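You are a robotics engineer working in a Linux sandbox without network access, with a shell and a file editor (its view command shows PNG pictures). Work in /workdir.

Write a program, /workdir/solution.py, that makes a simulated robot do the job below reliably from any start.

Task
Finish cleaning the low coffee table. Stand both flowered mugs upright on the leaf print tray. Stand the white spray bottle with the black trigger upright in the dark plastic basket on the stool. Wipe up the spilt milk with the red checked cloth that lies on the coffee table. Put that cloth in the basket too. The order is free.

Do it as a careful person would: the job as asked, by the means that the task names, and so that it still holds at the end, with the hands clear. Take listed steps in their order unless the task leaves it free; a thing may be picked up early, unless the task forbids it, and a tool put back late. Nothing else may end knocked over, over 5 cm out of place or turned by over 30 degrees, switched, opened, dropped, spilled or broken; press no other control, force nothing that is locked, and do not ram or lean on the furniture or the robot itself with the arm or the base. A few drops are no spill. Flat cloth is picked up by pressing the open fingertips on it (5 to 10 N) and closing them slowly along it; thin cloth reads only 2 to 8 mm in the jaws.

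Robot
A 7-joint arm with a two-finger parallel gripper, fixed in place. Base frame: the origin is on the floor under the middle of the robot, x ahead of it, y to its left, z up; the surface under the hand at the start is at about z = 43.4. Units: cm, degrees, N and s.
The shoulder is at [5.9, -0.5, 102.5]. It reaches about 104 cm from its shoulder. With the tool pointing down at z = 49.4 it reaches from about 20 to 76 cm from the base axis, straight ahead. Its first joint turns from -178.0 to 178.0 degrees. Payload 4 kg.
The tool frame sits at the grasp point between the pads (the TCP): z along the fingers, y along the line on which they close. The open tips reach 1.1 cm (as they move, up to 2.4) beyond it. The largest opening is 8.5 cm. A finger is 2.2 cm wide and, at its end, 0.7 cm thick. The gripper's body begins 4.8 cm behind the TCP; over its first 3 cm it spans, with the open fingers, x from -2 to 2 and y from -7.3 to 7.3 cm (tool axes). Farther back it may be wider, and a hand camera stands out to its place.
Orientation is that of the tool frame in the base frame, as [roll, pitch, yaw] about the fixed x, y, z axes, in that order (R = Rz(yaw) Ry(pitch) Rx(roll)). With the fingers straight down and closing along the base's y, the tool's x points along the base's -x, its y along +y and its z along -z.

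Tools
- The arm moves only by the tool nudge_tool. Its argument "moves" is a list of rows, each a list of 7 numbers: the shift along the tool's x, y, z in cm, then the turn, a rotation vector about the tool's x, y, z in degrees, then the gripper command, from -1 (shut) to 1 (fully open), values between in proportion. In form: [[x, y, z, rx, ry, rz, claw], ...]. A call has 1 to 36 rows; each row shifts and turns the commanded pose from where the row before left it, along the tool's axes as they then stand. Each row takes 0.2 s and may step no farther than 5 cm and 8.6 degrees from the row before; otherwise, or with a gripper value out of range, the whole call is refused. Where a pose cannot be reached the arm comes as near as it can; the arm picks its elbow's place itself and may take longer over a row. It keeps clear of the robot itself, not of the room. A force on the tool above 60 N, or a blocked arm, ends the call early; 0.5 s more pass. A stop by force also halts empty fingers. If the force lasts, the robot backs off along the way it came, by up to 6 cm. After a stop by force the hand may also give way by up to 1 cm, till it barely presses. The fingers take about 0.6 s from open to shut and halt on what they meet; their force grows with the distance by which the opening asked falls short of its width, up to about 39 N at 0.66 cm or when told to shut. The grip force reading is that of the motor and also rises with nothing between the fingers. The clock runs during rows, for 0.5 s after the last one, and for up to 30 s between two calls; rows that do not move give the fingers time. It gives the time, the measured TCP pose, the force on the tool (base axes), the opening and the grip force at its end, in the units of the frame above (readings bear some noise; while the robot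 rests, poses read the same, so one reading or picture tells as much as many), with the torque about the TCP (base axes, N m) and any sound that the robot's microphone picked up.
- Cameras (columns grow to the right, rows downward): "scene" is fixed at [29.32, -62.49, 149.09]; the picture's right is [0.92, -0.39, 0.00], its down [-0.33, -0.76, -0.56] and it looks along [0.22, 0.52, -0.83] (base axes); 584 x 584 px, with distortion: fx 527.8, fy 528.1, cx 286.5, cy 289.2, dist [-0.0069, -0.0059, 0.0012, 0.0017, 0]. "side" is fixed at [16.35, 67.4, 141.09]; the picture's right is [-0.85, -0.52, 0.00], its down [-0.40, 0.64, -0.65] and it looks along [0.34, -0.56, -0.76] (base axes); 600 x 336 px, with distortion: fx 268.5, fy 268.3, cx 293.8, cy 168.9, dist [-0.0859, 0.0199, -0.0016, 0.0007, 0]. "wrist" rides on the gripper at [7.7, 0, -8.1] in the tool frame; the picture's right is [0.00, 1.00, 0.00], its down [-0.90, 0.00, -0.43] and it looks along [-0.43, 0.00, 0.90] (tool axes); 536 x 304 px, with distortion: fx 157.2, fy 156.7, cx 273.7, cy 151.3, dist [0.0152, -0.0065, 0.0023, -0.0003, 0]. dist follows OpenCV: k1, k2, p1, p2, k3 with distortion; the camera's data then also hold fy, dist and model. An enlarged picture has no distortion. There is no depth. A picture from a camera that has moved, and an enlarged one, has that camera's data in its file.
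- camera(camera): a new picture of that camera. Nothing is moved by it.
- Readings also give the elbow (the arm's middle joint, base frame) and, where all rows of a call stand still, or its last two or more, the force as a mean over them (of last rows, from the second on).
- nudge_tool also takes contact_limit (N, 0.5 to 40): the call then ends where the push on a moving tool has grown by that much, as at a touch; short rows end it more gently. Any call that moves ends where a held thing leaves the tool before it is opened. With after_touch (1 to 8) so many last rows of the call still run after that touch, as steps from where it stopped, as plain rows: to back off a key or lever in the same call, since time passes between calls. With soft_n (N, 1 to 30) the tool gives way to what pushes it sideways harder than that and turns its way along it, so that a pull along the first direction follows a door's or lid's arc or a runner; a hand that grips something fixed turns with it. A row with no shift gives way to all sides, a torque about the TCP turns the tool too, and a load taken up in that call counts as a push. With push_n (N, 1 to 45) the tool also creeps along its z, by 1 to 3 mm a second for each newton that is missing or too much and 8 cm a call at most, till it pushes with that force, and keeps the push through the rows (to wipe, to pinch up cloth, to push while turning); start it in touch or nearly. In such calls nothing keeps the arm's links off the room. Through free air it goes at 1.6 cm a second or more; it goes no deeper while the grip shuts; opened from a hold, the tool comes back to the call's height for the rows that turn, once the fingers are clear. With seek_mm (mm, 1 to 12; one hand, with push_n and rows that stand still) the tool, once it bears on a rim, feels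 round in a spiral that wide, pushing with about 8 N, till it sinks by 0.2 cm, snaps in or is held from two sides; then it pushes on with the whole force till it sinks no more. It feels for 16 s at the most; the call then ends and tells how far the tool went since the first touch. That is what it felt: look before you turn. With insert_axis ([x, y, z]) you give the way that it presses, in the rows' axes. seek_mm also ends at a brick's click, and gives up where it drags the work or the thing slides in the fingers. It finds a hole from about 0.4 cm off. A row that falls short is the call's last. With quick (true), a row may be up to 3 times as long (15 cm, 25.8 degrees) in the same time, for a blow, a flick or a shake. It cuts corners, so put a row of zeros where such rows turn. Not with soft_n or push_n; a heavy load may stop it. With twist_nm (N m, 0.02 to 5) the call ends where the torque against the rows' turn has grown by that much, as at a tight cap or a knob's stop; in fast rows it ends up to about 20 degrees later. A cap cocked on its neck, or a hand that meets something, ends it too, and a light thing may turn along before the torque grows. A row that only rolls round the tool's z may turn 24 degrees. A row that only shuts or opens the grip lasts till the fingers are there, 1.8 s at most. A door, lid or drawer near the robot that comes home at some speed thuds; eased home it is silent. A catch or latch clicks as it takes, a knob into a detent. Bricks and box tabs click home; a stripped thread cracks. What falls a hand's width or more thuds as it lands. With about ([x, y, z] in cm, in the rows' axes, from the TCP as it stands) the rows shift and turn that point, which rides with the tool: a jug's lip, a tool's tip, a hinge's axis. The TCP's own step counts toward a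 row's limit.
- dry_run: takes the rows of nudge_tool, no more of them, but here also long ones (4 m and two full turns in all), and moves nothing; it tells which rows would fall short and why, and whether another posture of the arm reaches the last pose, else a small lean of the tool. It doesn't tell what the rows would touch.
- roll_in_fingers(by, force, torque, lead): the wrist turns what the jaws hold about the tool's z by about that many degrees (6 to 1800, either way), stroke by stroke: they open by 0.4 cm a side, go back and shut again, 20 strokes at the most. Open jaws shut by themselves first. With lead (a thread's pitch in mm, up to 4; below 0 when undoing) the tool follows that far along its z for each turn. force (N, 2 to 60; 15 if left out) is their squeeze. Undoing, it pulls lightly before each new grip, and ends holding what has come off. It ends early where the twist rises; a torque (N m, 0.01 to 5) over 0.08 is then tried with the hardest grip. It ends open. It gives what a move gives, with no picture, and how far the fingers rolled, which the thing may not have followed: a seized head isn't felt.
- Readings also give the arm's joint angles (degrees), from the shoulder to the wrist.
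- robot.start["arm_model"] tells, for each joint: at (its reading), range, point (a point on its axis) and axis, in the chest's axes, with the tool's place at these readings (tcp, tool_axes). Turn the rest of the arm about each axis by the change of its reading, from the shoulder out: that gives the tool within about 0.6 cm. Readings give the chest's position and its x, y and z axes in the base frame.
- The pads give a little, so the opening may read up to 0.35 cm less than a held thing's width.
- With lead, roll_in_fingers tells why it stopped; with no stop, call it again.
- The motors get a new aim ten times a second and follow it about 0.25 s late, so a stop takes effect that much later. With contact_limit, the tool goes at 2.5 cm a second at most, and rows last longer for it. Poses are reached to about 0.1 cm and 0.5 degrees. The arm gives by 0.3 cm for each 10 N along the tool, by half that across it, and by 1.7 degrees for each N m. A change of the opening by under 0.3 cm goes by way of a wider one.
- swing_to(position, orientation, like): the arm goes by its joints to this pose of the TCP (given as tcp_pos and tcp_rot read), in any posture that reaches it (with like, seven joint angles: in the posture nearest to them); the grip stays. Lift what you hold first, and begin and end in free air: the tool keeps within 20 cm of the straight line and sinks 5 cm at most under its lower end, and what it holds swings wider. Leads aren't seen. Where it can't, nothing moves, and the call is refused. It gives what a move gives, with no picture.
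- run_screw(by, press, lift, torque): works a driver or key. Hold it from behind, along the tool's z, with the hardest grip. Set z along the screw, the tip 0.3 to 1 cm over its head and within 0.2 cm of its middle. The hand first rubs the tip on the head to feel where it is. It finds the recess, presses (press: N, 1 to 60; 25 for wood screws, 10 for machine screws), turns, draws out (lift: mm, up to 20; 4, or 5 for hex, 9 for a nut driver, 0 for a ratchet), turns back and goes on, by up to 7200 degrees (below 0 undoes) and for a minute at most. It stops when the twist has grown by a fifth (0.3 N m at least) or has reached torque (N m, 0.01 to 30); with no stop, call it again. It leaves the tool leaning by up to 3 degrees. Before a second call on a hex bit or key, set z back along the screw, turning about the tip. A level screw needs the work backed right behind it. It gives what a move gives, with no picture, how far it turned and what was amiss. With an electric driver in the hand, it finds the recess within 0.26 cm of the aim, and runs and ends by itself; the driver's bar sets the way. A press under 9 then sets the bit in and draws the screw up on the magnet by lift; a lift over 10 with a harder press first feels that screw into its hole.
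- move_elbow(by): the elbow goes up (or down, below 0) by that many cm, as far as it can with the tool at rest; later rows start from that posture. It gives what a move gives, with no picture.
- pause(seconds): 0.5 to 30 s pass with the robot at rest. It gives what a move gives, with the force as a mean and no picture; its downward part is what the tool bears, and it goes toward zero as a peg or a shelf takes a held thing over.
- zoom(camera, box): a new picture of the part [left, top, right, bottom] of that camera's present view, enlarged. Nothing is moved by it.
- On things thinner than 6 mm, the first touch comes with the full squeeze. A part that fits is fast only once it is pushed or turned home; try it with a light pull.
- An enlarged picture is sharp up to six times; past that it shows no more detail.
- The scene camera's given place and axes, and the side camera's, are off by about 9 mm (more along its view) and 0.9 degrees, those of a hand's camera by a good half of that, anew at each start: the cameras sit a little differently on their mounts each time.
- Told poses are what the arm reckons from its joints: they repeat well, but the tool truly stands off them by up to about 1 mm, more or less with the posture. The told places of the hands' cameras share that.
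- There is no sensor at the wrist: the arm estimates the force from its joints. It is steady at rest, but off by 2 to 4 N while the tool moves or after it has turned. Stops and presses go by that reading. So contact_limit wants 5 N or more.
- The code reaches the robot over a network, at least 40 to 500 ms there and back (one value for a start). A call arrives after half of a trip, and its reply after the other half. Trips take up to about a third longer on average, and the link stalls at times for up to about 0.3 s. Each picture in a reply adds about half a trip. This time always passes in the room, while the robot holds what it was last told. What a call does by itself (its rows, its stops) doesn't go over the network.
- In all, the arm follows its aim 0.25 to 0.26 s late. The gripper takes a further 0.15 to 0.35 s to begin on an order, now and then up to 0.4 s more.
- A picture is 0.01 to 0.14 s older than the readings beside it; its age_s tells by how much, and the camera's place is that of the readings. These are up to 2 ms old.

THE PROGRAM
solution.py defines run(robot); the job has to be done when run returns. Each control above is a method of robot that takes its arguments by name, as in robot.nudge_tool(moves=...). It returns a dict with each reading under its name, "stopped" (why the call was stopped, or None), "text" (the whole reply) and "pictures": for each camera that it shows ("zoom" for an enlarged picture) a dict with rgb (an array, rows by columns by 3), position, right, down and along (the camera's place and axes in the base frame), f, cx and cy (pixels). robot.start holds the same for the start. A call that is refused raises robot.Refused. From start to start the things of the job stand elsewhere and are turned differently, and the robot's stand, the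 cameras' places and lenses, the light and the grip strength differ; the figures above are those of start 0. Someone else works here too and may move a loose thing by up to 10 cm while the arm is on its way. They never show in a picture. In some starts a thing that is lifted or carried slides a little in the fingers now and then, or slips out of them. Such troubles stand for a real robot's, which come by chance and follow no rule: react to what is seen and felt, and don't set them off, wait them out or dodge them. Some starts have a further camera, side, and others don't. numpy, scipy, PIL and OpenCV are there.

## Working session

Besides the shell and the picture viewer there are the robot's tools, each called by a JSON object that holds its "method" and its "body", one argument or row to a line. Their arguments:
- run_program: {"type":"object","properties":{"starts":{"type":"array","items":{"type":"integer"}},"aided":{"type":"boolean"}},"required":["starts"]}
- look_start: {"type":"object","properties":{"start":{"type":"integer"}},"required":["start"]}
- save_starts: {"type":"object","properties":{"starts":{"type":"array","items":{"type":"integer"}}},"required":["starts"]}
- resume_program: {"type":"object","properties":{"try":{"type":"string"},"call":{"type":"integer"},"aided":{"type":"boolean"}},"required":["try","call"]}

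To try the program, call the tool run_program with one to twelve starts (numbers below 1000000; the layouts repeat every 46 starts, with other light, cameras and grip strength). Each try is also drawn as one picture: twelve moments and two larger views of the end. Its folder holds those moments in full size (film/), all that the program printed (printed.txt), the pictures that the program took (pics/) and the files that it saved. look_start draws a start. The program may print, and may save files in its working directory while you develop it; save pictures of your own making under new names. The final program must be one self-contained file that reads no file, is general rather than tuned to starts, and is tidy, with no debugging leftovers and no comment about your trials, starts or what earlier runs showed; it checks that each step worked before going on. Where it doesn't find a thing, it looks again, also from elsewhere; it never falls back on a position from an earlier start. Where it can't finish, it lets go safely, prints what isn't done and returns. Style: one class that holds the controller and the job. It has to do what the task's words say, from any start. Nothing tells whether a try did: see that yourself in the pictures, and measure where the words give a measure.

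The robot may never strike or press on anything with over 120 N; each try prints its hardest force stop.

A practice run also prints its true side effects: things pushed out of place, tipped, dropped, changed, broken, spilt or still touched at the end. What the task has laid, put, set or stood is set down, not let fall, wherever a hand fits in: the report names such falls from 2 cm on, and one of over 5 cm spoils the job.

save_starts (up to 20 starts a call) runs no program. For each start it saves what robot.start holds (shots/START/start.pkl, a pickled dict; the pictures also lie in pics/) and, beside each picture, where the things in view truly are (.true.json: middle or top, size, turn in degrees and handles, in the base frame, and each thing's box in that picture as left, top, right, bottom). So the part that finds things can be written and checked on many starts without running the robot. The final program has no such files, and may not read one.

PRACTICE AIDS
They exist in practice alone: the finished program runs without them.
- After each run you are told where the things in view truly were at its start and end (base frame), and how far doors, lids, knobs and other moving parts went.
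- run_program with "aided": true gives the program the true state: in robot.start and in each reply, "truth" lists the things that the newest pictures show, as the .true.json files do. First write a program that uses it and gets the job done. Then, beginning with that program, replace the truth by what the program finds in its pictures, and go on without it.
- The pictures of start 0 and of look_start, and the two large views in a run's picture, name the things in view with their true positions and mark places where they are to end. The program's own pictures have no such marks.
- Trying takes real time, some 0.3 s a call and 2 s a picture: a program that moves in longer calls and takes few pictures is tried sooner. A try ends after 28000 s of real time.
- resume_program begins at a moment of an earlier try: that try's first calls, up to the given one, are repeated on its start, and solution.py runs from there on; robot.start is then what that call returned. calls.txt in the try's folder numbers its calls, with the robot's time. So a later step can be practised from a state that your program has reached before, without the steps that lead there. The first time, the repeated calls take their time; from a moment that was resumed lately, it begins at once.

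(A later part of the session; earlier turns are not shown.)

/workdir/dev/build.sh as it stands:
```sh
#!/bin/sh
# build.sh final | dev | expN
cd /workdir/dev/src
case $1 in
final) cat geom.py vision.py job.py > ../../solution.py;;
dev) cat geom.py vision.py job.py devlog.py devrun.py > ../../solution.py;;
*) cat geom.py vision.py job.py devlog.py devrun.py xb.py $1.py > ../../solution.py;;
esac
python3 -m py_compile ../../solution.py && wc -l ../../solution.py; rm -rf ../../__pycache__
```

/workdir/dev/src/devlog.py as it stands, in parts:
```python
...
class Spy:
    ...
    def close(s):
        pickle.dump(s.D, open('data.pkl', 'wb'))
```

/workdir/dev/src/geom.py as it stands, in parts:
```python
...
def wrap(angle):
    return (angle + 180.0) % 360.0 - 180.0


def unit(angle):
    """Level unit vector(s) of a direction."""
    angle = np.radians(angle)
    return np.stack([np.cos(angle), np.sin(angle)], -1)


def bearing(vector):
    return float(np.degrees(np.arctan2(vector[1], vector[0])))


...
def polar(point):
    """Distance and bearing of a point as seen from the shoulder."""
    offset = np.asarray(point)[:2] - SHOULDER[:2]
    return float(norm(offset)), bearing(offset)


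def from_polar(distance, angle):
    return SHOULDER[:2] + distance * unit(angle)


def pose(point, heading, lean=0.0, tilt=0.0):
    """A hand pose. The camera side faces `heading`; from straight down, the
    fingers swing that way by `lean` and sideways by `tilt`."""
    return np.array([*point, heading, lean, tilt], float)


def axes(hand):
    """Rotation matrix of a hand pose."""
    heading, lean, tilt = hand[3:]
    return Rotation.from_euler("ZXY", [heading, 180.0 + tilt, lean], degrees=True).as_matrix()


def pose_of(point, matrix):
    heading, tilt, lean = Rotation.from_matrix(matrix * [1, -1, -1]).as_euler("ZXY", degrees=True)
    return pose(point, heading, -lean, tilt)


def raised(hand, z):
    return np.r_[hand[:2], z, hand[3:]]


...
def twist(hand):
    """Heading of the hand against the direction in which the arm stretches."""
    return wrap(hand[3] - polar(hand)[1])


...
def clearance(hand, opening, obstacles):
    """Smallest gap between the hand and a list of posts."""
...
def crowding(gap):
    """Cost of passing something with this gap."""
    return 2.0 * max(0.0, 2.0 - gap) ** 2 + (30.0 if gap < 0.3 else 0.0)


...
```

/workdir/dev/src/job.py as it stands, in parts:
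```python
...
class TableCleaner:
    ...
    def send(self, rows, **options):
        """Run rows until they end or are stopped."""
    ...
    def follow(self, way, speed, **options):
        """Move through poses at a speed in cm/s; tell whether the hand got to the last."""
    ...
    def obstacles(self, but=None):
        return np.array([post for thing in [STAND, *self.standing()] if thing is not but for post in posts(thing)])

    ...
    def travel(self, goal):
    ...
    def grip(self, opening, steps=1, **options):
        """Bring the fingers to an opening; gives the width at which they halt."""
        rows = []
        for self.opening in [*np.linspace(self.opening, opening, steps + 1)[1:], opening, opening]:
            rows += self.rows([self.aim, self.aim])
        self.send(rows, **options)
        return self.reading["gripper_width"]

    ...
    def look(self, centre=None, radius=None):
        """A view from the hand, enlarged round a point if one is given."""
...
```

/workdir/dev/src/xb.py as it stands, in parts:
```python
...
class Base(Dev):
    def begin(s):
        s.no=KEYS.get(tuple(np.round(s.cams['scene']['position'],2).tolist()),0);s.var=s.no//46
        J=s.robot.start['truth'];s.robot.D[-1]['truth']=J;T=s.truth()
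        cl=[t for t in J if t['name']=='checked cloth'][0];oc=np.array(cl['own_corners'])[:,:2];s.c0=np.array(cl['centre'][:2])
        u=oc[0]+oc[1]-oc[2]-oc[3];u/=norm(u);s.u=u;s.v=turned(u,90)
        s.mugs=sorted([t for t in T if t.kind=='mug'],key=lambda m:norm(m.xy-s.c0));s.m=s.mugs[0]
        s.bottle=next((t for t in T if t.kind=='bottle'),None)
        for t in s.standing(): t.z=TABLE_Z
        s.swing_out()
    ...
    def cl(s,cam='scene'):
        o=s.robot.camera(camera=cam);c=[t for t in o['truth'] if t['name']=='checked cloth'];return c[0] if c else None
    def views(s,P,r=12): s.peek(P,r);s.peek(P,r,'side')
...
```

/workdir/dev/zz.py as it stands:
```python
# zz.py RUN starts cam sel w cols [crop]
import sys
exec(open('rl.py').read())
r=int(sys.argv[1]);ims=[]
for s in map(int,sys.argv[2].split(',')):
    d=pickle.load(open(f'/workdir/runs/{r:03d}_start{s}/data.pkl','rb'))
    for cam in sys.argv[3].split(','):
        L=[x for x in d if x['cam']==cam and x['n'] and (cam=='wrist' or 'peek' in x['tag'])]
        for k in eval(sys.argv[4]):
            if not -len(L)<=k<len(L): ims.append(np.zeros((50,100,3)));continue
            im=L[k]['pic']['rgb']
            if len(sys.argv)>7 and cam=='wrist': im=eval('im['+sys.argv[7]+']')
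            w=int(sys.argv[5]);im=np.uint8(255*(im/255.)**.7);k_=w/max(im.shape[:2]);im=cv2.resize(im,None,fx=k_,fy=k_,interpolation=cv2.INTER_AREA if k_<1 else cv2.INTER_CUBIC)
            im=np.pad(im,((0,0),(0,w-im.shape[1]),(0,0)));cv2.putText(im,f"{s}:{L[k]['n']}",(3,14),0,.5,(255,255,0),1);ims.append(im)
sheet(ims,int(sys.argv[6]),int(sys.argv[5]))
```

View /workdir/dev/a.png

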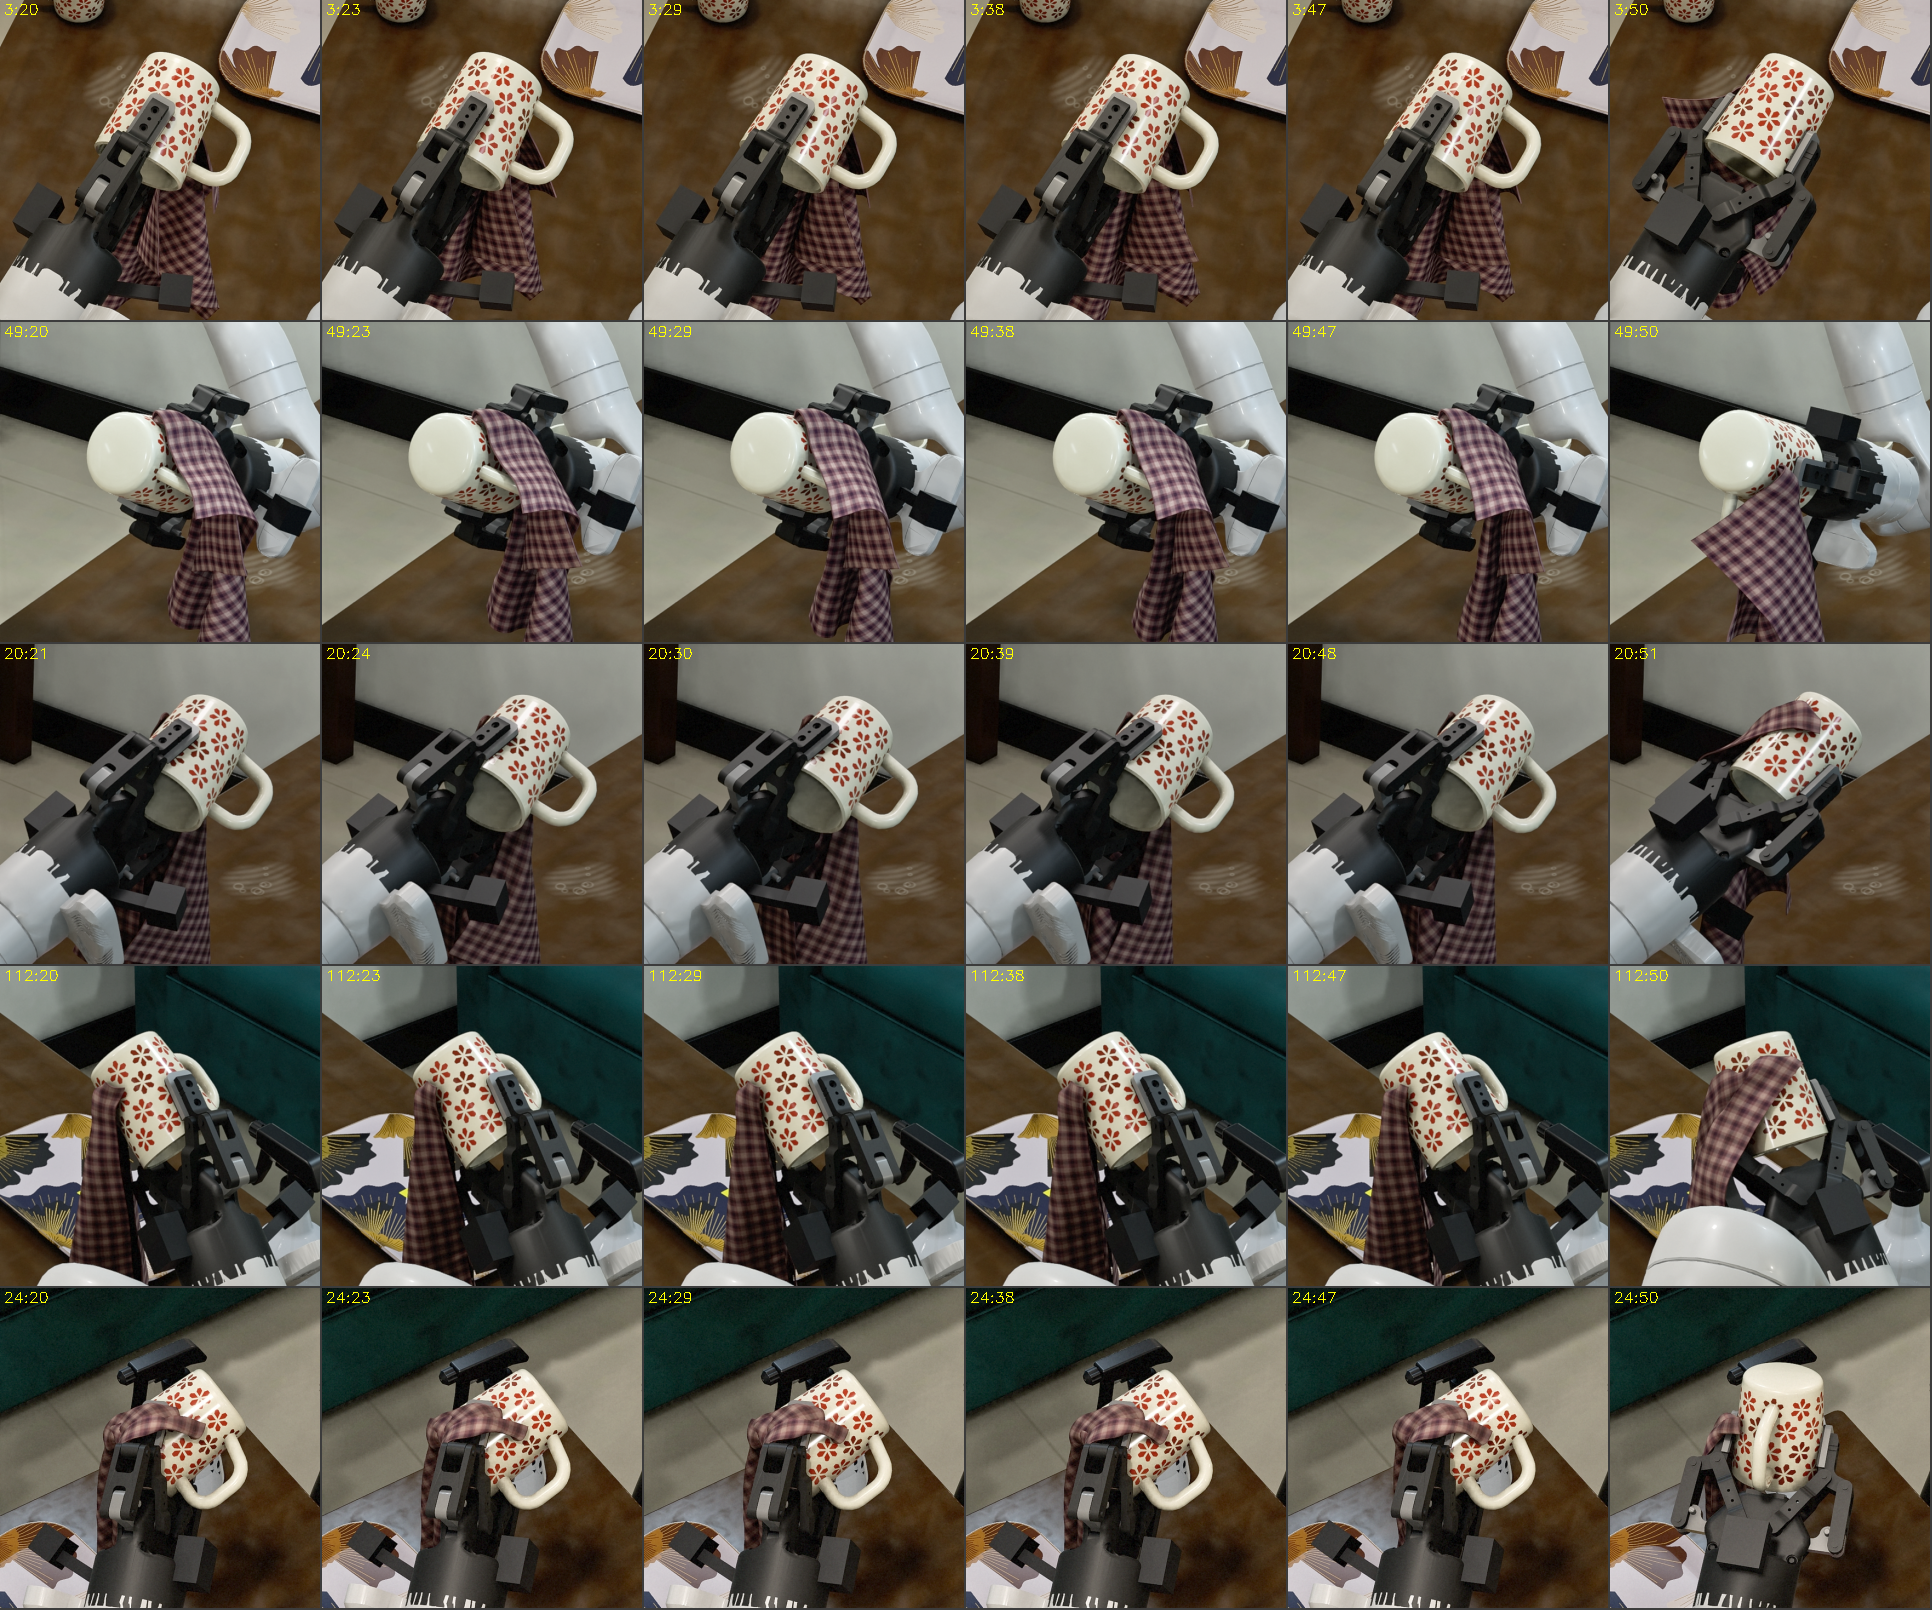

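```bash
cd /workdir/dev
python3 zz.py 22 3,20,24 wrist "range(4)" 420 4 "70:250,170:380"
```

```text
(no output)
```

View /workdir/dev/a.png

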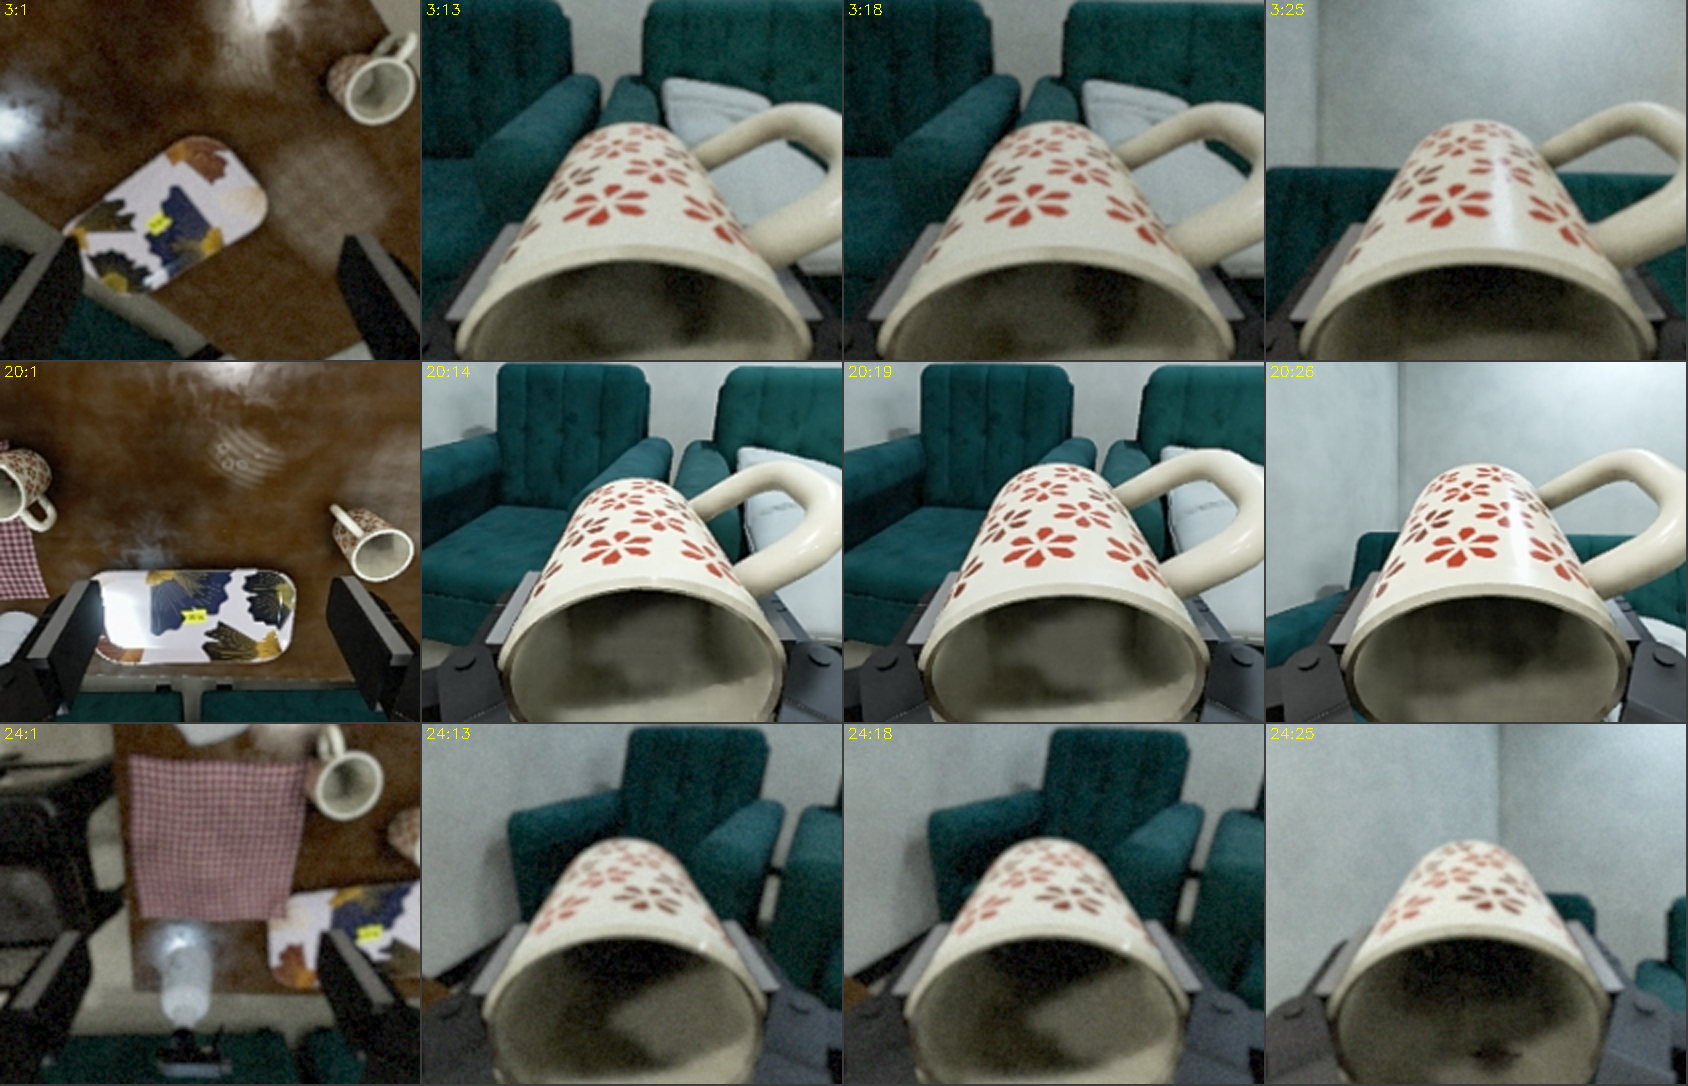

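```bash
cd /workdir/dev && sed -i "s/tolist()),0);s.var/tolist()),138);s.var/" src/xb.py && cat >> src/xb.py <<'E'
import warnings;warnings.filterwarnings('ignore')
def run(robot):
    spy=Spy(robot)
    try: Exp(spy).work()
    except Exception as e:
        import traceback;traceback.print_exc(file=spy.f);print('EXC',repr(e)[:150],globals().get('O'))
    finally: spy.close()
E
cat > src/exp13.py <<'E'
O=[]
class Exp(Base):
    def at(s,M,r):
        h=pose([*from_polar(55+31*np.sin(np.radians(M)),s.a),s.wz-31*np.cos(np.radians(M))],s.a,M)
        return pose_of(h[:3],axes(h)@Rotation.from_euler('z',r,degrees=True).as_matrix())
    def lean(s,M,r):
        n=int(np.hypot(M-s.M,r-s.r)/8)+1
        s.send(s.rows([s.at(*q) for q in np.linspace((s.M,s.r),(M,r),n+1)]));s.M,s.r=M,r
    def roll(s,js,step=20,**k):
        rows=[]
        for t in js:
            n=max(1,int(np.ceil(abs(t-s.r)/step)));rows+=[[0,0,0,0,0,float(t-s.r)/n,-1]]*n;s.r=t
        s.send(rows,**k)
    def work(s):
        s.begin();m=s.m;obs=s.obstacles(but=m);R=np.random.default_rng(1)
        hs=[pose([*m.xy,50.0],m.yaw-r,0) for r in(-55,-30,0,30,55,125,235,150,180,210)]
        h=min(hs,key=lambda h:(abs(twist(h))>142)*99+crowding(clearance(h,8.5,obs))+10*unit(h[3])@s.v)
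        s.travel(raised(h,58));s.follow([h],6);s.grip(6.9,3);s.grip(0)
        s.follow([raised(h,84)],12);s.a=polar(h)[1];s.wz=[84,100,102,90][s.var];s.M=70;s.r=0
        s.follow([pose([*from_polar(60,s.a),84],s.a,30),s.at(70,0)],20)
        s.lean([115,135,100,120][s.var],0);cam=None
        for k in range(18):
            sg=np.array([1,-1]*8)*R.choice([1,-1])
            if s.var==0: s.roll([*(sg[:3]*R.uniform(30,165,3)),0])
            if s.var==1: s.roll([*(sg[:4]*R.uniform(30,125,4)),0])
            if s.var==2:
                s.roll([sg[0]*R.uniform(30,165)]);s.lean(R.uniform(70,100),s.r);s.roll([sg[1]*R.uniform(0,165)]);s.lean(R.uniform(125,138),s.r);s.roll([0])
            if s.var==3: s.roll([*(sg[:5]*R.uniform(60,165,5)),0],25.5,quick=True)
            c=cam and s.cl(cam)
            for cc in('scene','side','wrist'):
                if not c: c=s.cl(cc);cam=cc
            z=s.reading['tcp_pos'][2];t=np.radians(s.M-90)
            if not c or c['top_z']<z-20: print(s.no,'FREE' if c else 'GONE',s.reading['time'],*O);s.look();return
            O.append(round(6.6-(c['top_z']-z+3.4*np.cos(t))/np.sin(t),1))
        s.roll([100]);s.views(np.array(s.reading['tcp_pos']));s.roll([-100]);s.views(np.array(s.reading['tcp_pos']))
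        print(s.no,round(wrap(h[3]-bearing(s.v))),s.reading['gripper_width'],*O)
E
sh build.sh exp13
```

```text
1415 ../../solution.py
```

{"method": "run_program", "body": {
  "starts": [3,20,24,49,66,70,95,112,116,141,158],
  "aided": true
}}

```text
start 3: the program ran to its end; ended at 39 s after 13 calls; force stops 0; side effects: mug tipped; cloth on the floor; mug is still touched; cloth was laid on the spill, not wiped over it; picture: runs/024_start3/film.png
truly, at the start (base frame, cm): flowered mug middle [55.1, 11.0, 47.7], turned 150.0 degrees; leaf print tray top [81.2, -18.0, 43.7], turned 128.0 degrees; flowered mug middle [40.5, -31.9, 47.7], turned -42.0 degrees; spray bottle middle [50.4, -51.4, 52.0], turned -135.0 degrees; plastic basket top [7.0, -70.1, 45.3], turned 42.0 degrees; checked cloth middle [30.1, -43.5, 43.6], its own corners [[30.9, -24.7, 43.5], [11.7, -42.3, 43.5], [29.7, -61.5, 43.5], [48.1, -43.3, 43.5]], 100% lying open; plastic basket middle [7.0, -70.1, 50.7], turned 42.0 degrees; black spray nozzle middle [54.6, -47.2, 64.0], turned to 90.0 degrees (shut 0.0, open 90.0); black spray trigger middle [53.8, -48.0, 60.6], turned to -0.0 degrees (shut 0.0, open 22.0)
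truly, at the end (base frame, cm): flowered mug middle [55.1, 11.0, 47.7], turned 150.0 degrees; leaf print tray top [81.2, -18.0, 43.7], turned 128.0 degrees; flowered mug middle [69.5, -60.5, 99.1], turned -142.0 degrees; spray bottle middle [50.4, -51.4, 52.0], turned -135.0 degrees; plastic basket top [7.0, -70.1, 45.3], turned 42.0 degrees; checked cloth middle [67.0, -65.0, 1.1], its own corners [[60.5, -76.9, 0.1], [63.9, -53.8, 0.3], [58.6, -62.1, 0.1], [69.3, -71.5, 0.1]], 38% lying open; plastic basket middle [7.0, -70.1, 50.7], turned 42.0 degrees; black spray nozzle middle [54.6, -47.2, 64.0], turned to 90.0 degrees (shut 0.0, open 90.0); spray head middle [51.0, -50.9, 54.6], turned -135.0 degrees; black spray trigger middle [53.8, -48.0, 60.6], turned to -0.0 degrees (shut 0.0, open 22.0)
truly, parts that move: black spray nozzle turns from 0 (shut) to 90 (open) degrees: 90 at the start, 90 to 90 on the way, 90 at the end; black spray trigger turns from 0 (shut) to 22 (open) degrees: -0 at the start, -0 to -0 on the way, -0 at the end
3 FREE 38.9

start 20: the program ran to its end; ended at 193 s after 56 calls; force stops 0; side effects: mug tipped; mug is still touched; cloth was laid on the spill, not wiped over it; picture: runs/024_start20/film.png
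truly, at the start (base frame, cm): flowered mug middle [56.2, 55.4, 47.7], turned -133.0 degrees; leaf print tray top [74.0, 31.5, 43.7], turned -90.0 degrees; flowered mug middle [49.9, 10.9, 47.7], turned 31.0 degrees; spray bottle middle [77.0, 1.5, 52.0], turned -90.0 degrees; plastic basket top [57.8, -41.6, 45.3], turned -178.0 degrees; checked cloth middle [57.0, -4.9, 43.5], its own corners [[43.9, 8.7, 43.8], [43.3, -17.3, 43.5], [69.5, -18.1, 43.5], [69.9, 8.0, 43.5]], 100% lying open; plastic basket middle [57.8, -41.6, 50.7], turned -178.0 degrees
truly, at the end (base frame, cm): flowered mug middle [56.2, 55.4, 47.7], turned -133.0 degrees; leaf print tray top [74.0, 31.5, 43.7], turned -90.0 degrees; flowered mug middle [87.9, 18.3, 99.3], turned 102.0 degrees; spray bottle middle [77.0, 1.5, 52.0], turned -90.0 degrees; plastic basket top [57.8, -41.6, 45.3], turned -178.0 degrees; checked cloth middle [88.0, 12.1, 86.7], its own corners [[92.3, 14.2, 96.0], [83.4, 11.4, 77.4], [89.4, 10.7, 71.1], [83.8, 13.7, 84.6]], 11% lying open; plastic basket middle [57.8, -41.6, 50.7], turned -178.0 degrees; black spray nozzle middle [77.0, 7.4, 64.0], turned to 90.0 degrees (shut 0.0, open 90.0); spray head middle [77.0, 2.3, 54.6], turned -90.0 degrees; black spray trigger middle [77.0, 6.3, 60.6], turned to -0.0 degrees (shut 0.0, open 22.0)
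truly, parts that move: black spray trigger turns from 0 (shut) to 22 (open) degrees: -0 at the start, -0 to -0 on the way, -0 at the end; black spray nozzle turns from 0 (shut) to 90 (open) degrees: 90 at the start, 90 to 90 on the way, 90 at the end
20 178 7.33 3.6 6.5 6.9 7.6 7.2 7.2 7.5 7.4 7.2 6.5 7.3 7.1 7.6 7.3 7.4 7.2 7.1 7.3

start 24: the program ran to its end; ended at 191 s after 55 calls; force stops 0; side effects: mug tipped; mug is still touched; cloth is still touched; cloth was laid on the spill, not wiped over it; picture: runs/024_start24/film.png
truly, at the start (base frame, cm): flowered mug middle [58.1, 41.7, 47.7], turned 123.0 degrees; leaf print tray top [78.4, 37.4, 43.7], turned -83.0 degrees; flowered mug middle [49.9, 25.4, 47.7], turned -160.0 degrees; spray bottle middle [84.9, 5.0, 52.0], turned -90.0 degrees; plastic basket top [70.0, -22.7, 45.3], turned 3.0 degrees; checked cloth middle [62.0, 10.1, 43.6], its own corners [[48.8, 23.5, 44.9], [48.2, -2.1, 43.5], [74.4, -2.8, 43.5], [74.4, 22.5, 45.8]], 100% lying open; plastic basket middle [70.0, -22.7, 50.7], turned 3.0 degrees; black spray nozzle middle [84.9, 10.9, 64.0], turned to 90.0 degrees (shut 0.0, open 90.0); spray head middle [84.9, 5.8, 54.6], turned -90.0 degrees; black spray trigger middle [84.9, 9.8, 60.6], turned to -0.0 degrees (shut 0.0, open 22.0)
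truly, at the end (base frame, cm): flowered mug middle [58.1, 41.7, 47.7], turned 123.0 degrees; leaf print tray top [78.4, 37.4, 43.7], turned -83.0 degrees; flowered mug middle [81.3, 39.6, 96.9], turned -48.0 degrees; spray bottle middle [84.9, 5.0, 52.0], turned -90.0 degrees; plastic basket top [70.0, -22.7, 45.3], turned 3.0 degrees; checked cloth middle [75.8, 35.3, 80.4], its own corners [[78.8, 36.2, 95.2], [78.3, 38.6, 73.9], [72.7, 35.7, 64.0], [79.0, 42.2, 76.9]], 7% lying open; plastic basket middle [70.0, -22.7, 50.7], turned 3.0 degrees
truly, parts that move: black spray nozzle turns from 0 (shut) to 90 (open) degrees: 90 at the start, 90 to 90 on the way, 90 at the end; black spray trigger turns from 0 (shut) to 22 (open) degrees: -0 at the start, -0 to -0 on the way, -0 at the end
24 167 7.33 5.7 6.2 6.8 7.0 7.1 7.3 7.5 7.4 7.4 7.6 7.7 7.5 7.8 8.0 8.0 8.2 8.3 8.3

start 49: the program ran to its end; ended at 43 s after 13 calls; force stops 0; side effects: mug tipped; cloth on the floor; mug is still touched; cloth was laid on the spill, not wiped over it; picture: runs/024_start49/film.png
truly, at the start (base frame, cm): flowered mug middle [55.1, 11.0, 47.7], turned 150.0 degrees; leaf print tray top [81.2, -17.9, 43.7], turned 128.0 degrees; flowered mug middle [40.5, -31.9, 47.7], turned -42.0 degrees; spray bottle middle [50.4, -51.4, 52.0], turned -135.0 degrees; plastic basket top [7.0, -70.1, 45.3], turned 42.0 degrees; checked cloth middle [30.1, -43.5, 43.6], its own corners [[30.9, -24.7, 43.5], [11.7, -42.3, 43.5], [29.7, -61.5, 43.5], [48.1, -43.3, 43.5]], 100% lying open; plastic basket middle [7.0, -70.1, 50.7], turned 42.0 degrees
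truly, at the end (base frame, cm): flowered mug middle [55.1, 11.0, 47.7], turned 150.0 degrees; leaf print tray top [81.2, -17.9, 43.7], turned 128.0 degrees; flowered mug middle [62.3, -54.2, 124.1], turned -158.0 degrees; spray bottle middle [50.4, -51.4, 52.0], turned -135.0 degrees; plastic basket top [7.0, -70.1, 45.3], turned 42.0 degrees; checked cloth middle [66.1, -61.8, 0.9], its own corners [[63.5, -53.9, 0.1], [72.4, -70.9, 0.3], [80.0, -66.0, 0.1], [70.0, -51.4, 0.3]], 50% lying open; plastic basket middle [7.0, -70.1, 50.7], turned 42.0 degrees
truly, parts that move: black spray trigger turns from 0 (shut) to 22 (open) degrees: -0 at the start, -0 to -0 on the way, -0 at the end; black spray nozzle turns from 0 (shut) to 90 (open) degrees: 90 at the start, 90 to 90 on the way, 90 at the end
49 FREE 41.9

start 66: the program ran to its end; ended at 236 s after 60 calls; force stops 0; side effects: mug tipped; mug is still touched; cloth was laid on the spill, not wiped over it; picture: runs/024_start66/film.png
truly, at the start (base frame, cm): flowered mug middle [56.2, 55.4, 47.7], turned -133.0 degrees; leaf print tray top [74.0, 31.5, 43.7], turned -90.0 degrees; flowered mug middle [49.9, 10.9, 47.7], turned 31.0 degrees; spray bottle middle [77.0, 1.5, 52.0], turned -90.0 degrees; plastic basket top [57.8, -41.6, 45.3], turned -178.0 degrees; checked cloth middle [57.0, -4.9, 43.5], its own corners [[43.9, 8.7, 43.8], [43.3, -17.3, 43.5], [69.5, -18.0, 43.5], [69.9, 8.0, 43.5]], 100% lying open; plastic basket middle [57.8, -41.6, 50.7], turned -178.0 degrees
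truly, at the end (base frame, cm): flowered mug middle [56.2, 55.4, 47.7], turned -133.0 degrees; leaf print tray top [74.0, 31.5, 43.7], turned -90.0 degrees; flowered mug middle [81.2, 17.5, 124.8], turned 131.0 degrees; spray bottle middle [77.0, 1.5, 52.0], turned -90.0 degrees; plastic basket top [57.8, -41.6, 45.3], turned -178.0 degrees; checked cloth middle [80.0, 12.5, 110.7], its own corners [[86.6, 14.6, 122.9], [81.2, 10.7, 101.0], [80.5, 15.1, 94.8], [85.6, 13.5, 109.1]], 9% lying open; plastic basket middle [57.8, -41.6, 50.7], turned -178.0 degrees
truly, parts that move: black spray trigger turns from 0 (shut) to 22 (open) degrees: -0 at the start, -0 to -0 on the way, -0 at the end; black spray nozzle turns from 0 (shut) to 90 (open) degrees: 90 at the start, 90 to 90 on the way, 90 at the end
66 178 7.29 1.2 1.3 1.4 1.6 1.8 1.8 1.9 1.8 2.0 2.2 2.2 2.3 2.2 2.5 2.5 2.5 2.5 2.7

start 70: the program ran to its end; ended at 226 s after 60 calls; force stops 0; side effects: mug tipped; mug is still touched; cloth is still touched; cloth was laid on the spill, not wiped over it; picture: runs/024_start70/film.png
truly, at the start (base frame, cm): flowered mug middle [58.1, 41.7, 47.7], turned 123.0 degrees; leaf print tray top [78.4, 37.4, 43.7], turned -83.0 degrees; flowered mug middle [49.9, 25.4, 47.7], turned -160.0 degrees; spray bottle middle [84.9, 5.0, 52.0], turned -90.0 degrees; plastic basket top [70.0, -22.7, 45.3], turned 3.0 degrees; checked cloth middle [62.0, 10.1, 43.6], its own corners [[48.8, 23.5, 44.9], [48.2, -2.1, 43.5], [74.4, -2.8, 43.5], [74.4, 22.5, 45.8]], 100% lying open; plastic basket middle [70.0, -22.7, 50.7], turned 3.0 degrees
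truly, at the end (base frame, cm): flowered mug middle [58.1, 41.7, 47.7], turned 123.0 degrees; leaf print tray top [78.4, 37.4, 43.7], turned -83.0 degrees; flowered mug middle [75.7, 36.5, 122.5], turned -32.0 degrees; spray bottle middle [84.9, 5.0, 52.0], turned -90.0 degrees; plastic basket top [70.0, -22.7, 45.3], turned 3.0 degrees; checked cloth middle [74.9, 32.7, 108.5], its own corners [[78.6, 34.4, 125.2], [78.3, 34.2, 101.3], [71.9, 30.1, 92.2], [73.3, 37.9, 104.7]], 13% lying open; plastic basket middle [70.0, -22.7, 50.7], turned 3.0 degrees
truly, parts that move: black spray nozzle turns from 0 (shut) to 90 (open) degrees: 90 at the start, 90 to 90 on the way, 90 at the end; black spray trigger turns from 0 (shut) to 22 (open) degrees: -0 at the start, -0 to -0 on the way, -0 at the end
70 167 7.28 3.6 3.8 3.7 3.7 3.8 3.9 4.0 3.9 4.1 4.1 4.1 4.1 4.2 4.3 4.1 4.3 4.3 4.3

start 95: the program ran to its end; ended at 104 s after 41 calls; force stops 0; side effects: mug tipped; mug is still touched; cloth was laid on the spill, not wiped over it; picture: runs/024_start95/film.png
truly, at the start (base frame, cm): flowered mug middle [55.1, 11.0, 47.7], turned 150.0 degrees; leaf print tray top [81.2, -17.9, 43.7], turned 128.0 degrees; flowered mug middle [40.5, -31.9, 47.7], turned -42.0 degrees; spray bottle middle [50.4, -51.4, 52.0], turned -135.0 degrees; plastic basket top [7.0, -70.1, 45.3], turned 42.0 degrees; checked cloth middle [30.1, -43.5, 43.6], its own corners [[30.9, -24.7, 43.5], [11.7, -42.3, 43.5], [29.7, -61.5, 43.5], [48.1, -43.3, 43.5]], 100% lying open; plastic basket middle [7.0, -70.1, 50.7], turned 42.0 degrees; black spray nozzle middle [54.6, -47.2, 64.0], turned to 90.0 degrees (shut 0.0, open 90.0)
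truly, at the end (base frame, cm): flowered mug middle [55.1, 11.0, 47.7], turned 150.0 degrees; leaf print tray top [81.2, -17.9, 43.7], turned 128.0 degrees; flowered mug middle [63.8, -55.8, 123.9], turned -152.0 degrees; spray bottle middle [50.4, -51.4, 52.0], turned -135.0 degrees; plastic basket top [7.0, -70.1, 45.3], turned 42.0 degrees; checked cloth middle [61.8, -52.2, 43.7], its own corners [[64.6, -45.2, 46.9], [61.7, -57.0, 32.7], [60.1, -42.7, 43.5], [57.9, -59.5, 43.5]], 27% lying open; plastic basket middle [7.0, -70.1, 50.7], turned 42.0 degrees
truly, parts that move: black spray nozzle turns from 0 (shut) to 90 (open) degrees: 90 at the start, 90 to 90 on the way, 90 at the end; black spray trigger turns from 0 (shut) to 22 (open) degrees: -0 at the start, -0 to -0 on the way, -0 at the end
95 FREE 102.6 2.9 2.5 3.0 4.0

start 112: the program ran to its end; ended at 239 s after 123 calls; force stops 0; side effects: mug tipped; mug is still touched; cloth is still touched; cloth was laid on the spill, not wiped over it; picture: runs/024_start112/film.png
truly, at the start (base frame, cm): flowered mug middle [56.2, 55.4, 47.7], turned -133.0 degrees; leaf print tray top [74.0, 31.5, 43.7], turned -90.0 degrees; flowered mug middle [49.9, 10.9, 47.7], turned 31.0 degrees; spray bottle middle [77.0, 1.5, 52.0], turned -90.0 degrees; plastic basket top [57.8, -41.6, 45.3], turned -178.0 degrees; checked cloth middle [57.0, -4.9, 43.5], its own corners [[43.9, 8.7, 43.8], [43.3, -17.3, 43.5], [69.5, -18.0, 43.5], [69.9, 8.0, 43.5]], 100% lying open; plastic basket middle [57.8, -41.6, 50.7], turned -178.0 degrees; spray head middle [77.0, 2.3, 54.6], turned -90.0 degrees; black spray nozzle middle [77.0, 7.4, 64.0], turned to 90.0 degrees (shut 0.0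, open 90.0); black spray trigger middle [77.0, 6.3, 60.6], turned to -0.0 degrees (shut 0.0, open 22.0)
truly, at the end (base frame, cm): flowered mug middle [56.2, 55.4, 47.7], turned -133.0 degrees; leaf print tray top [74.0, 31.5, 43.7], turned -90.0 degrees; flowered mug middle [81.9, 19.0, 126.0], turned 135.0 degrees; spray bottle middle [77.0, 1.5, 52.0], turned -90.0 degrees; plastic basket top [57.8, -41.6, 45.3], turned -178.0 degrees; checked cloth middle [83.0, 12.5, 113.5], its own corners [[88.2, 17.1, 124.7], [83.6, 11.6, 103.9], [79.9, 14.3, 97.4], [80.0, 14.1, 111.3]], 14% lying open; plastic basket middle [57.8, -41.6, 50.7], turned -178.0 degrees
truly, parts that move: black spray nozzle turns from 0 (shut) to 90 (open) degrees: 90 at the start, 90 to 90 on the way, 90 at the end; black spray trigger turns from 0 (shut) to 22 (open) degrees: -0 at the start, -0 to -0 on the way, -0 at the end
112 178 7.28 -8.9 -2.4 -2.1 -2.6 -2.6 -2.7 -3.2 -2.0 -2.4 -2.0 -2.0 -1.8 -1.9 -2.2 -2.3 -2.3 -1.3 -1.2

start 116: the program ran to its end; ended at 65 s after 28 calls; force stops 0; side effects: mug tipped; mug is still touched; cloth was laid on the spill, not wiped over it; picture: runs/024_start116/film.png
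truly, at the start (base frame, cm): flowered mug middle [58.1, 41.7, 47.7], turned 123.0 degrees; leaf print tray top [78.4, 37.4, 43.7], turned -83.0 degrees; flowered mug middle [49.9, 25.4, 47.7], turned -160.0 degrees; spray bottle middle [84.9, 5.0, 52.0], turned -90.0 degrees; plastic basket top [70.0, -22.7, 45.3], turned 3.0 degrees; checked cloth middle [62.0, 10.1, 43.6], its own corners [[48.8, 23.5, 44.9], [48.2, -2.1, 43.5], [74.4, -2.8, 43.5], [74.4, 22.5, 45.8]], 100% lying open; plastic basket middle [70.0, -22.7, 50.7], turned 3.0 degrees; black spray nozzle middle [84.9, 10.9, 64.0], turned to 90.0 degrees (shut 0.0, open 90.0); spray head middle [84.9, 5.8, 54.6], turned -90.0 degrees; black spray trigger middle [84.9, 9.8, 60.6], turned to -0.0 degrees (shut 0.0, open 22.0)
truly, at the end (base frame, cm): flowered mug middle [58.1, 41.7, 47.7], turned 123.0 degrees; leaf print tray top [78.4, 37.4, 43.7], turned -83.0 degrees; flowered mug middle [73.8, 40.6, 125.3], turned 89.0 degrees; spray bottle middle [84.9, 5.0, 52.0], turned -90.0 degrees; plastic basket top [70.0, -22.7, 45.3], turned 3.0 degrees; checked cloth middle [61.8, 49.4, 44.7], its own corners [[47.6, 61.7, 43.8], [61.8, 44.4, 43.5], [66.4, 35.7, 43.5], [60.0, 46.5, 43.5]], 37% lying open; plastic basket middle [70.0, -22.7, 50.7], turned 3.0 degrees
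truly, parts that move: black spray nozzle turns from 0 (shut) to 90 (open) degrees: 90 at the start, 90 to 90 on the way, 90 at the end; black spray trigger turns from 0 (shut) to 22 (open) degrees: -0 at the start, -0 to -0 on the way, -0 at the end
116 FREE 64.9 -0.8 7.6

start 141: the program ran to its end; ended at 330 s after 70 calls; force stops 0; side effects: mug tipped; mug is still touched; cloth is still touched; cloth was laid on the spill, not wiped over it; picture: runs/024_start141/film.png
truly, at the start (base frame, cm): flowered mug middle [55.1, 11.0, 47.7], turned 150.0 degrees; leaf print tray top [81.2, -17.9, 43.7], turned 128.0 degrees; flowered mug middle [40.5, -31.9, 47.7], turned -42.0 degrees; spray bottle middle [50.4, -51.4, 52.0], turned -135.0 degrees; plastic basket top [7.0, -70.1, 45.3], turned 42.0 degrees; checked cloth middle [30.1, -43.5, 43.6], its own corners [[30.9, -24.7, 43.5], [11.7, -42.3, 43.5], [29.7, -61.5, 43.5], [48.1, -43.3, 43.5]], 100% lying open; plastic basket middle [7.0, -70.1, 50.7], turned 42.0 degrees; spray head middle [51.0, -50.9, 54.6], turned -135.0 degrees; black spray nozzle middle [54.6, -47.2, 64.0], turned to 90.0 degrees (shut 0.0, open 90.0); black spray trigger middle [53.8, -48.0, 60.6], turned to -0.0 degrees (shut 0.0, open 22.0)
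truly, at the end (base frame, cm): flowered mug middle [55.1, 11.0, 47.7], turned 150.0 degrees; leaf print tray top [81.2, -17.9, 43.7], turned 128.0 degrees; flowered mug middle [65.9, -56.5, 107.7], turned 55.0 degrees; spray bottle middle [50.4, -51.4, 52.0], turned -135.0 degrees; plastic basket top [7.0, -70.1, 45.3], turned 42.0 degrees; checked cloth middle [61.5, -58.9, 95.3], its own corners [[60.0, -53.4, 100.8], [62.3, -62.4, 82.8], [63.3, -61.9, 81.3], [58.7, -61.7, 97.1]], 11% lying open; plastic basket middle [7.0, -70.1, 50.7], turned 42.0 degrees; black spray nozzle middle [54.6, -47.2, 64.0], turned to 90.0 degrees (shut 0.0, open 90.0)
truly, parts that move: black spray nozzle turns from 0 (shut) to 90 (open) degrees: 90 at the start, 90 to 90 on the way, 90 at the end; black spray trigger turns from 0 (shut) to 22 (open) degrees: -0 at the start, -0 to -0 on the way, -0 at the end
138 150 7.3 5.7 6.7 7.1 7.0 6.5 6.2 3.2 2.1 2.0 2.2 1.8 2.6 4.5 5.1 6.2 6.1 6.7 6.8

start 158: the program ran to its end; ended at 337 s after 69 calls; force stops 0; side effects: mug tipped; mug is still touched; cloth was laid on the spill, not wiped over it; picture: runs/024_start158/film.png
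truly, at the start (base frame, cm): flowered mug middle [56.2, 55.4, 47.7], turned -133.0 degrees; leaf print tray top [74.0, 31.5, 43.7], turned -90.0 degrees; flowered mug middle [49.9, 10.9, 47.7], turned 31.0 degrees; spray bottle middle [77.0, 1.5, 52.0], turned -90.0 degrees; checked cloth middle [57.0, -4.9, 43.5], its own corners [[43.9, 8.7, 43.8], [43.3, -17.3, 43.5], [69.5, -18.1, 43.5], [69.9, 8.0, 43.5]], 100% lying open; plastic basket middle [57.8, -41.6, 50.7], turned -178.0 degrees
truly, at the end (base frame, cm): flowered mug middle [56.2, 55.4, 47.7], turned -133.0 degrees; leaf print tray top [74.0, 31.5, 43.7], turned -90.0 degrees; flowered mug middle [86.0, 20.2, 107.3], turned 127.0 degrees; spray bottle middle [77.0, 1.5, 52.0], turned -90.0 degrees; checked cloth middle [86.5, 14.1, 94.8], its own corners [[91.1, 17.9, 104.3], [90.2, 15.1, 85.6], [90.6, 15.1, 79.1], [83.7, 13.1, 92.8]], 10% lying open; plastic basket middle [57.8, -41.6, 50.7], turned -178.0 degrees; black spray nozzle middle [77.0, 7.4, 64.0], turned to 90.0 degrees (shut 0.0, open 90.0)
truly, parts that move: black spray trigger turns from 0 (shut) to 22 (open) degrees: -0 at the start, -0 to -0 on the way, -0 at the end; black spray nozzle turns from 0 (shut) to 90 (open) degrees: 90 at the start, 90 to 90 on the way, 90 at the end
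138 178 7.19 -1.2 0.6 2.1 1.9 0.5 0.6 0.6 -0.5 -0.5 -0.3 -0.6 -0.9 -0.7 -0.8 -0.8 -0.7 -0.7 -0.9
```

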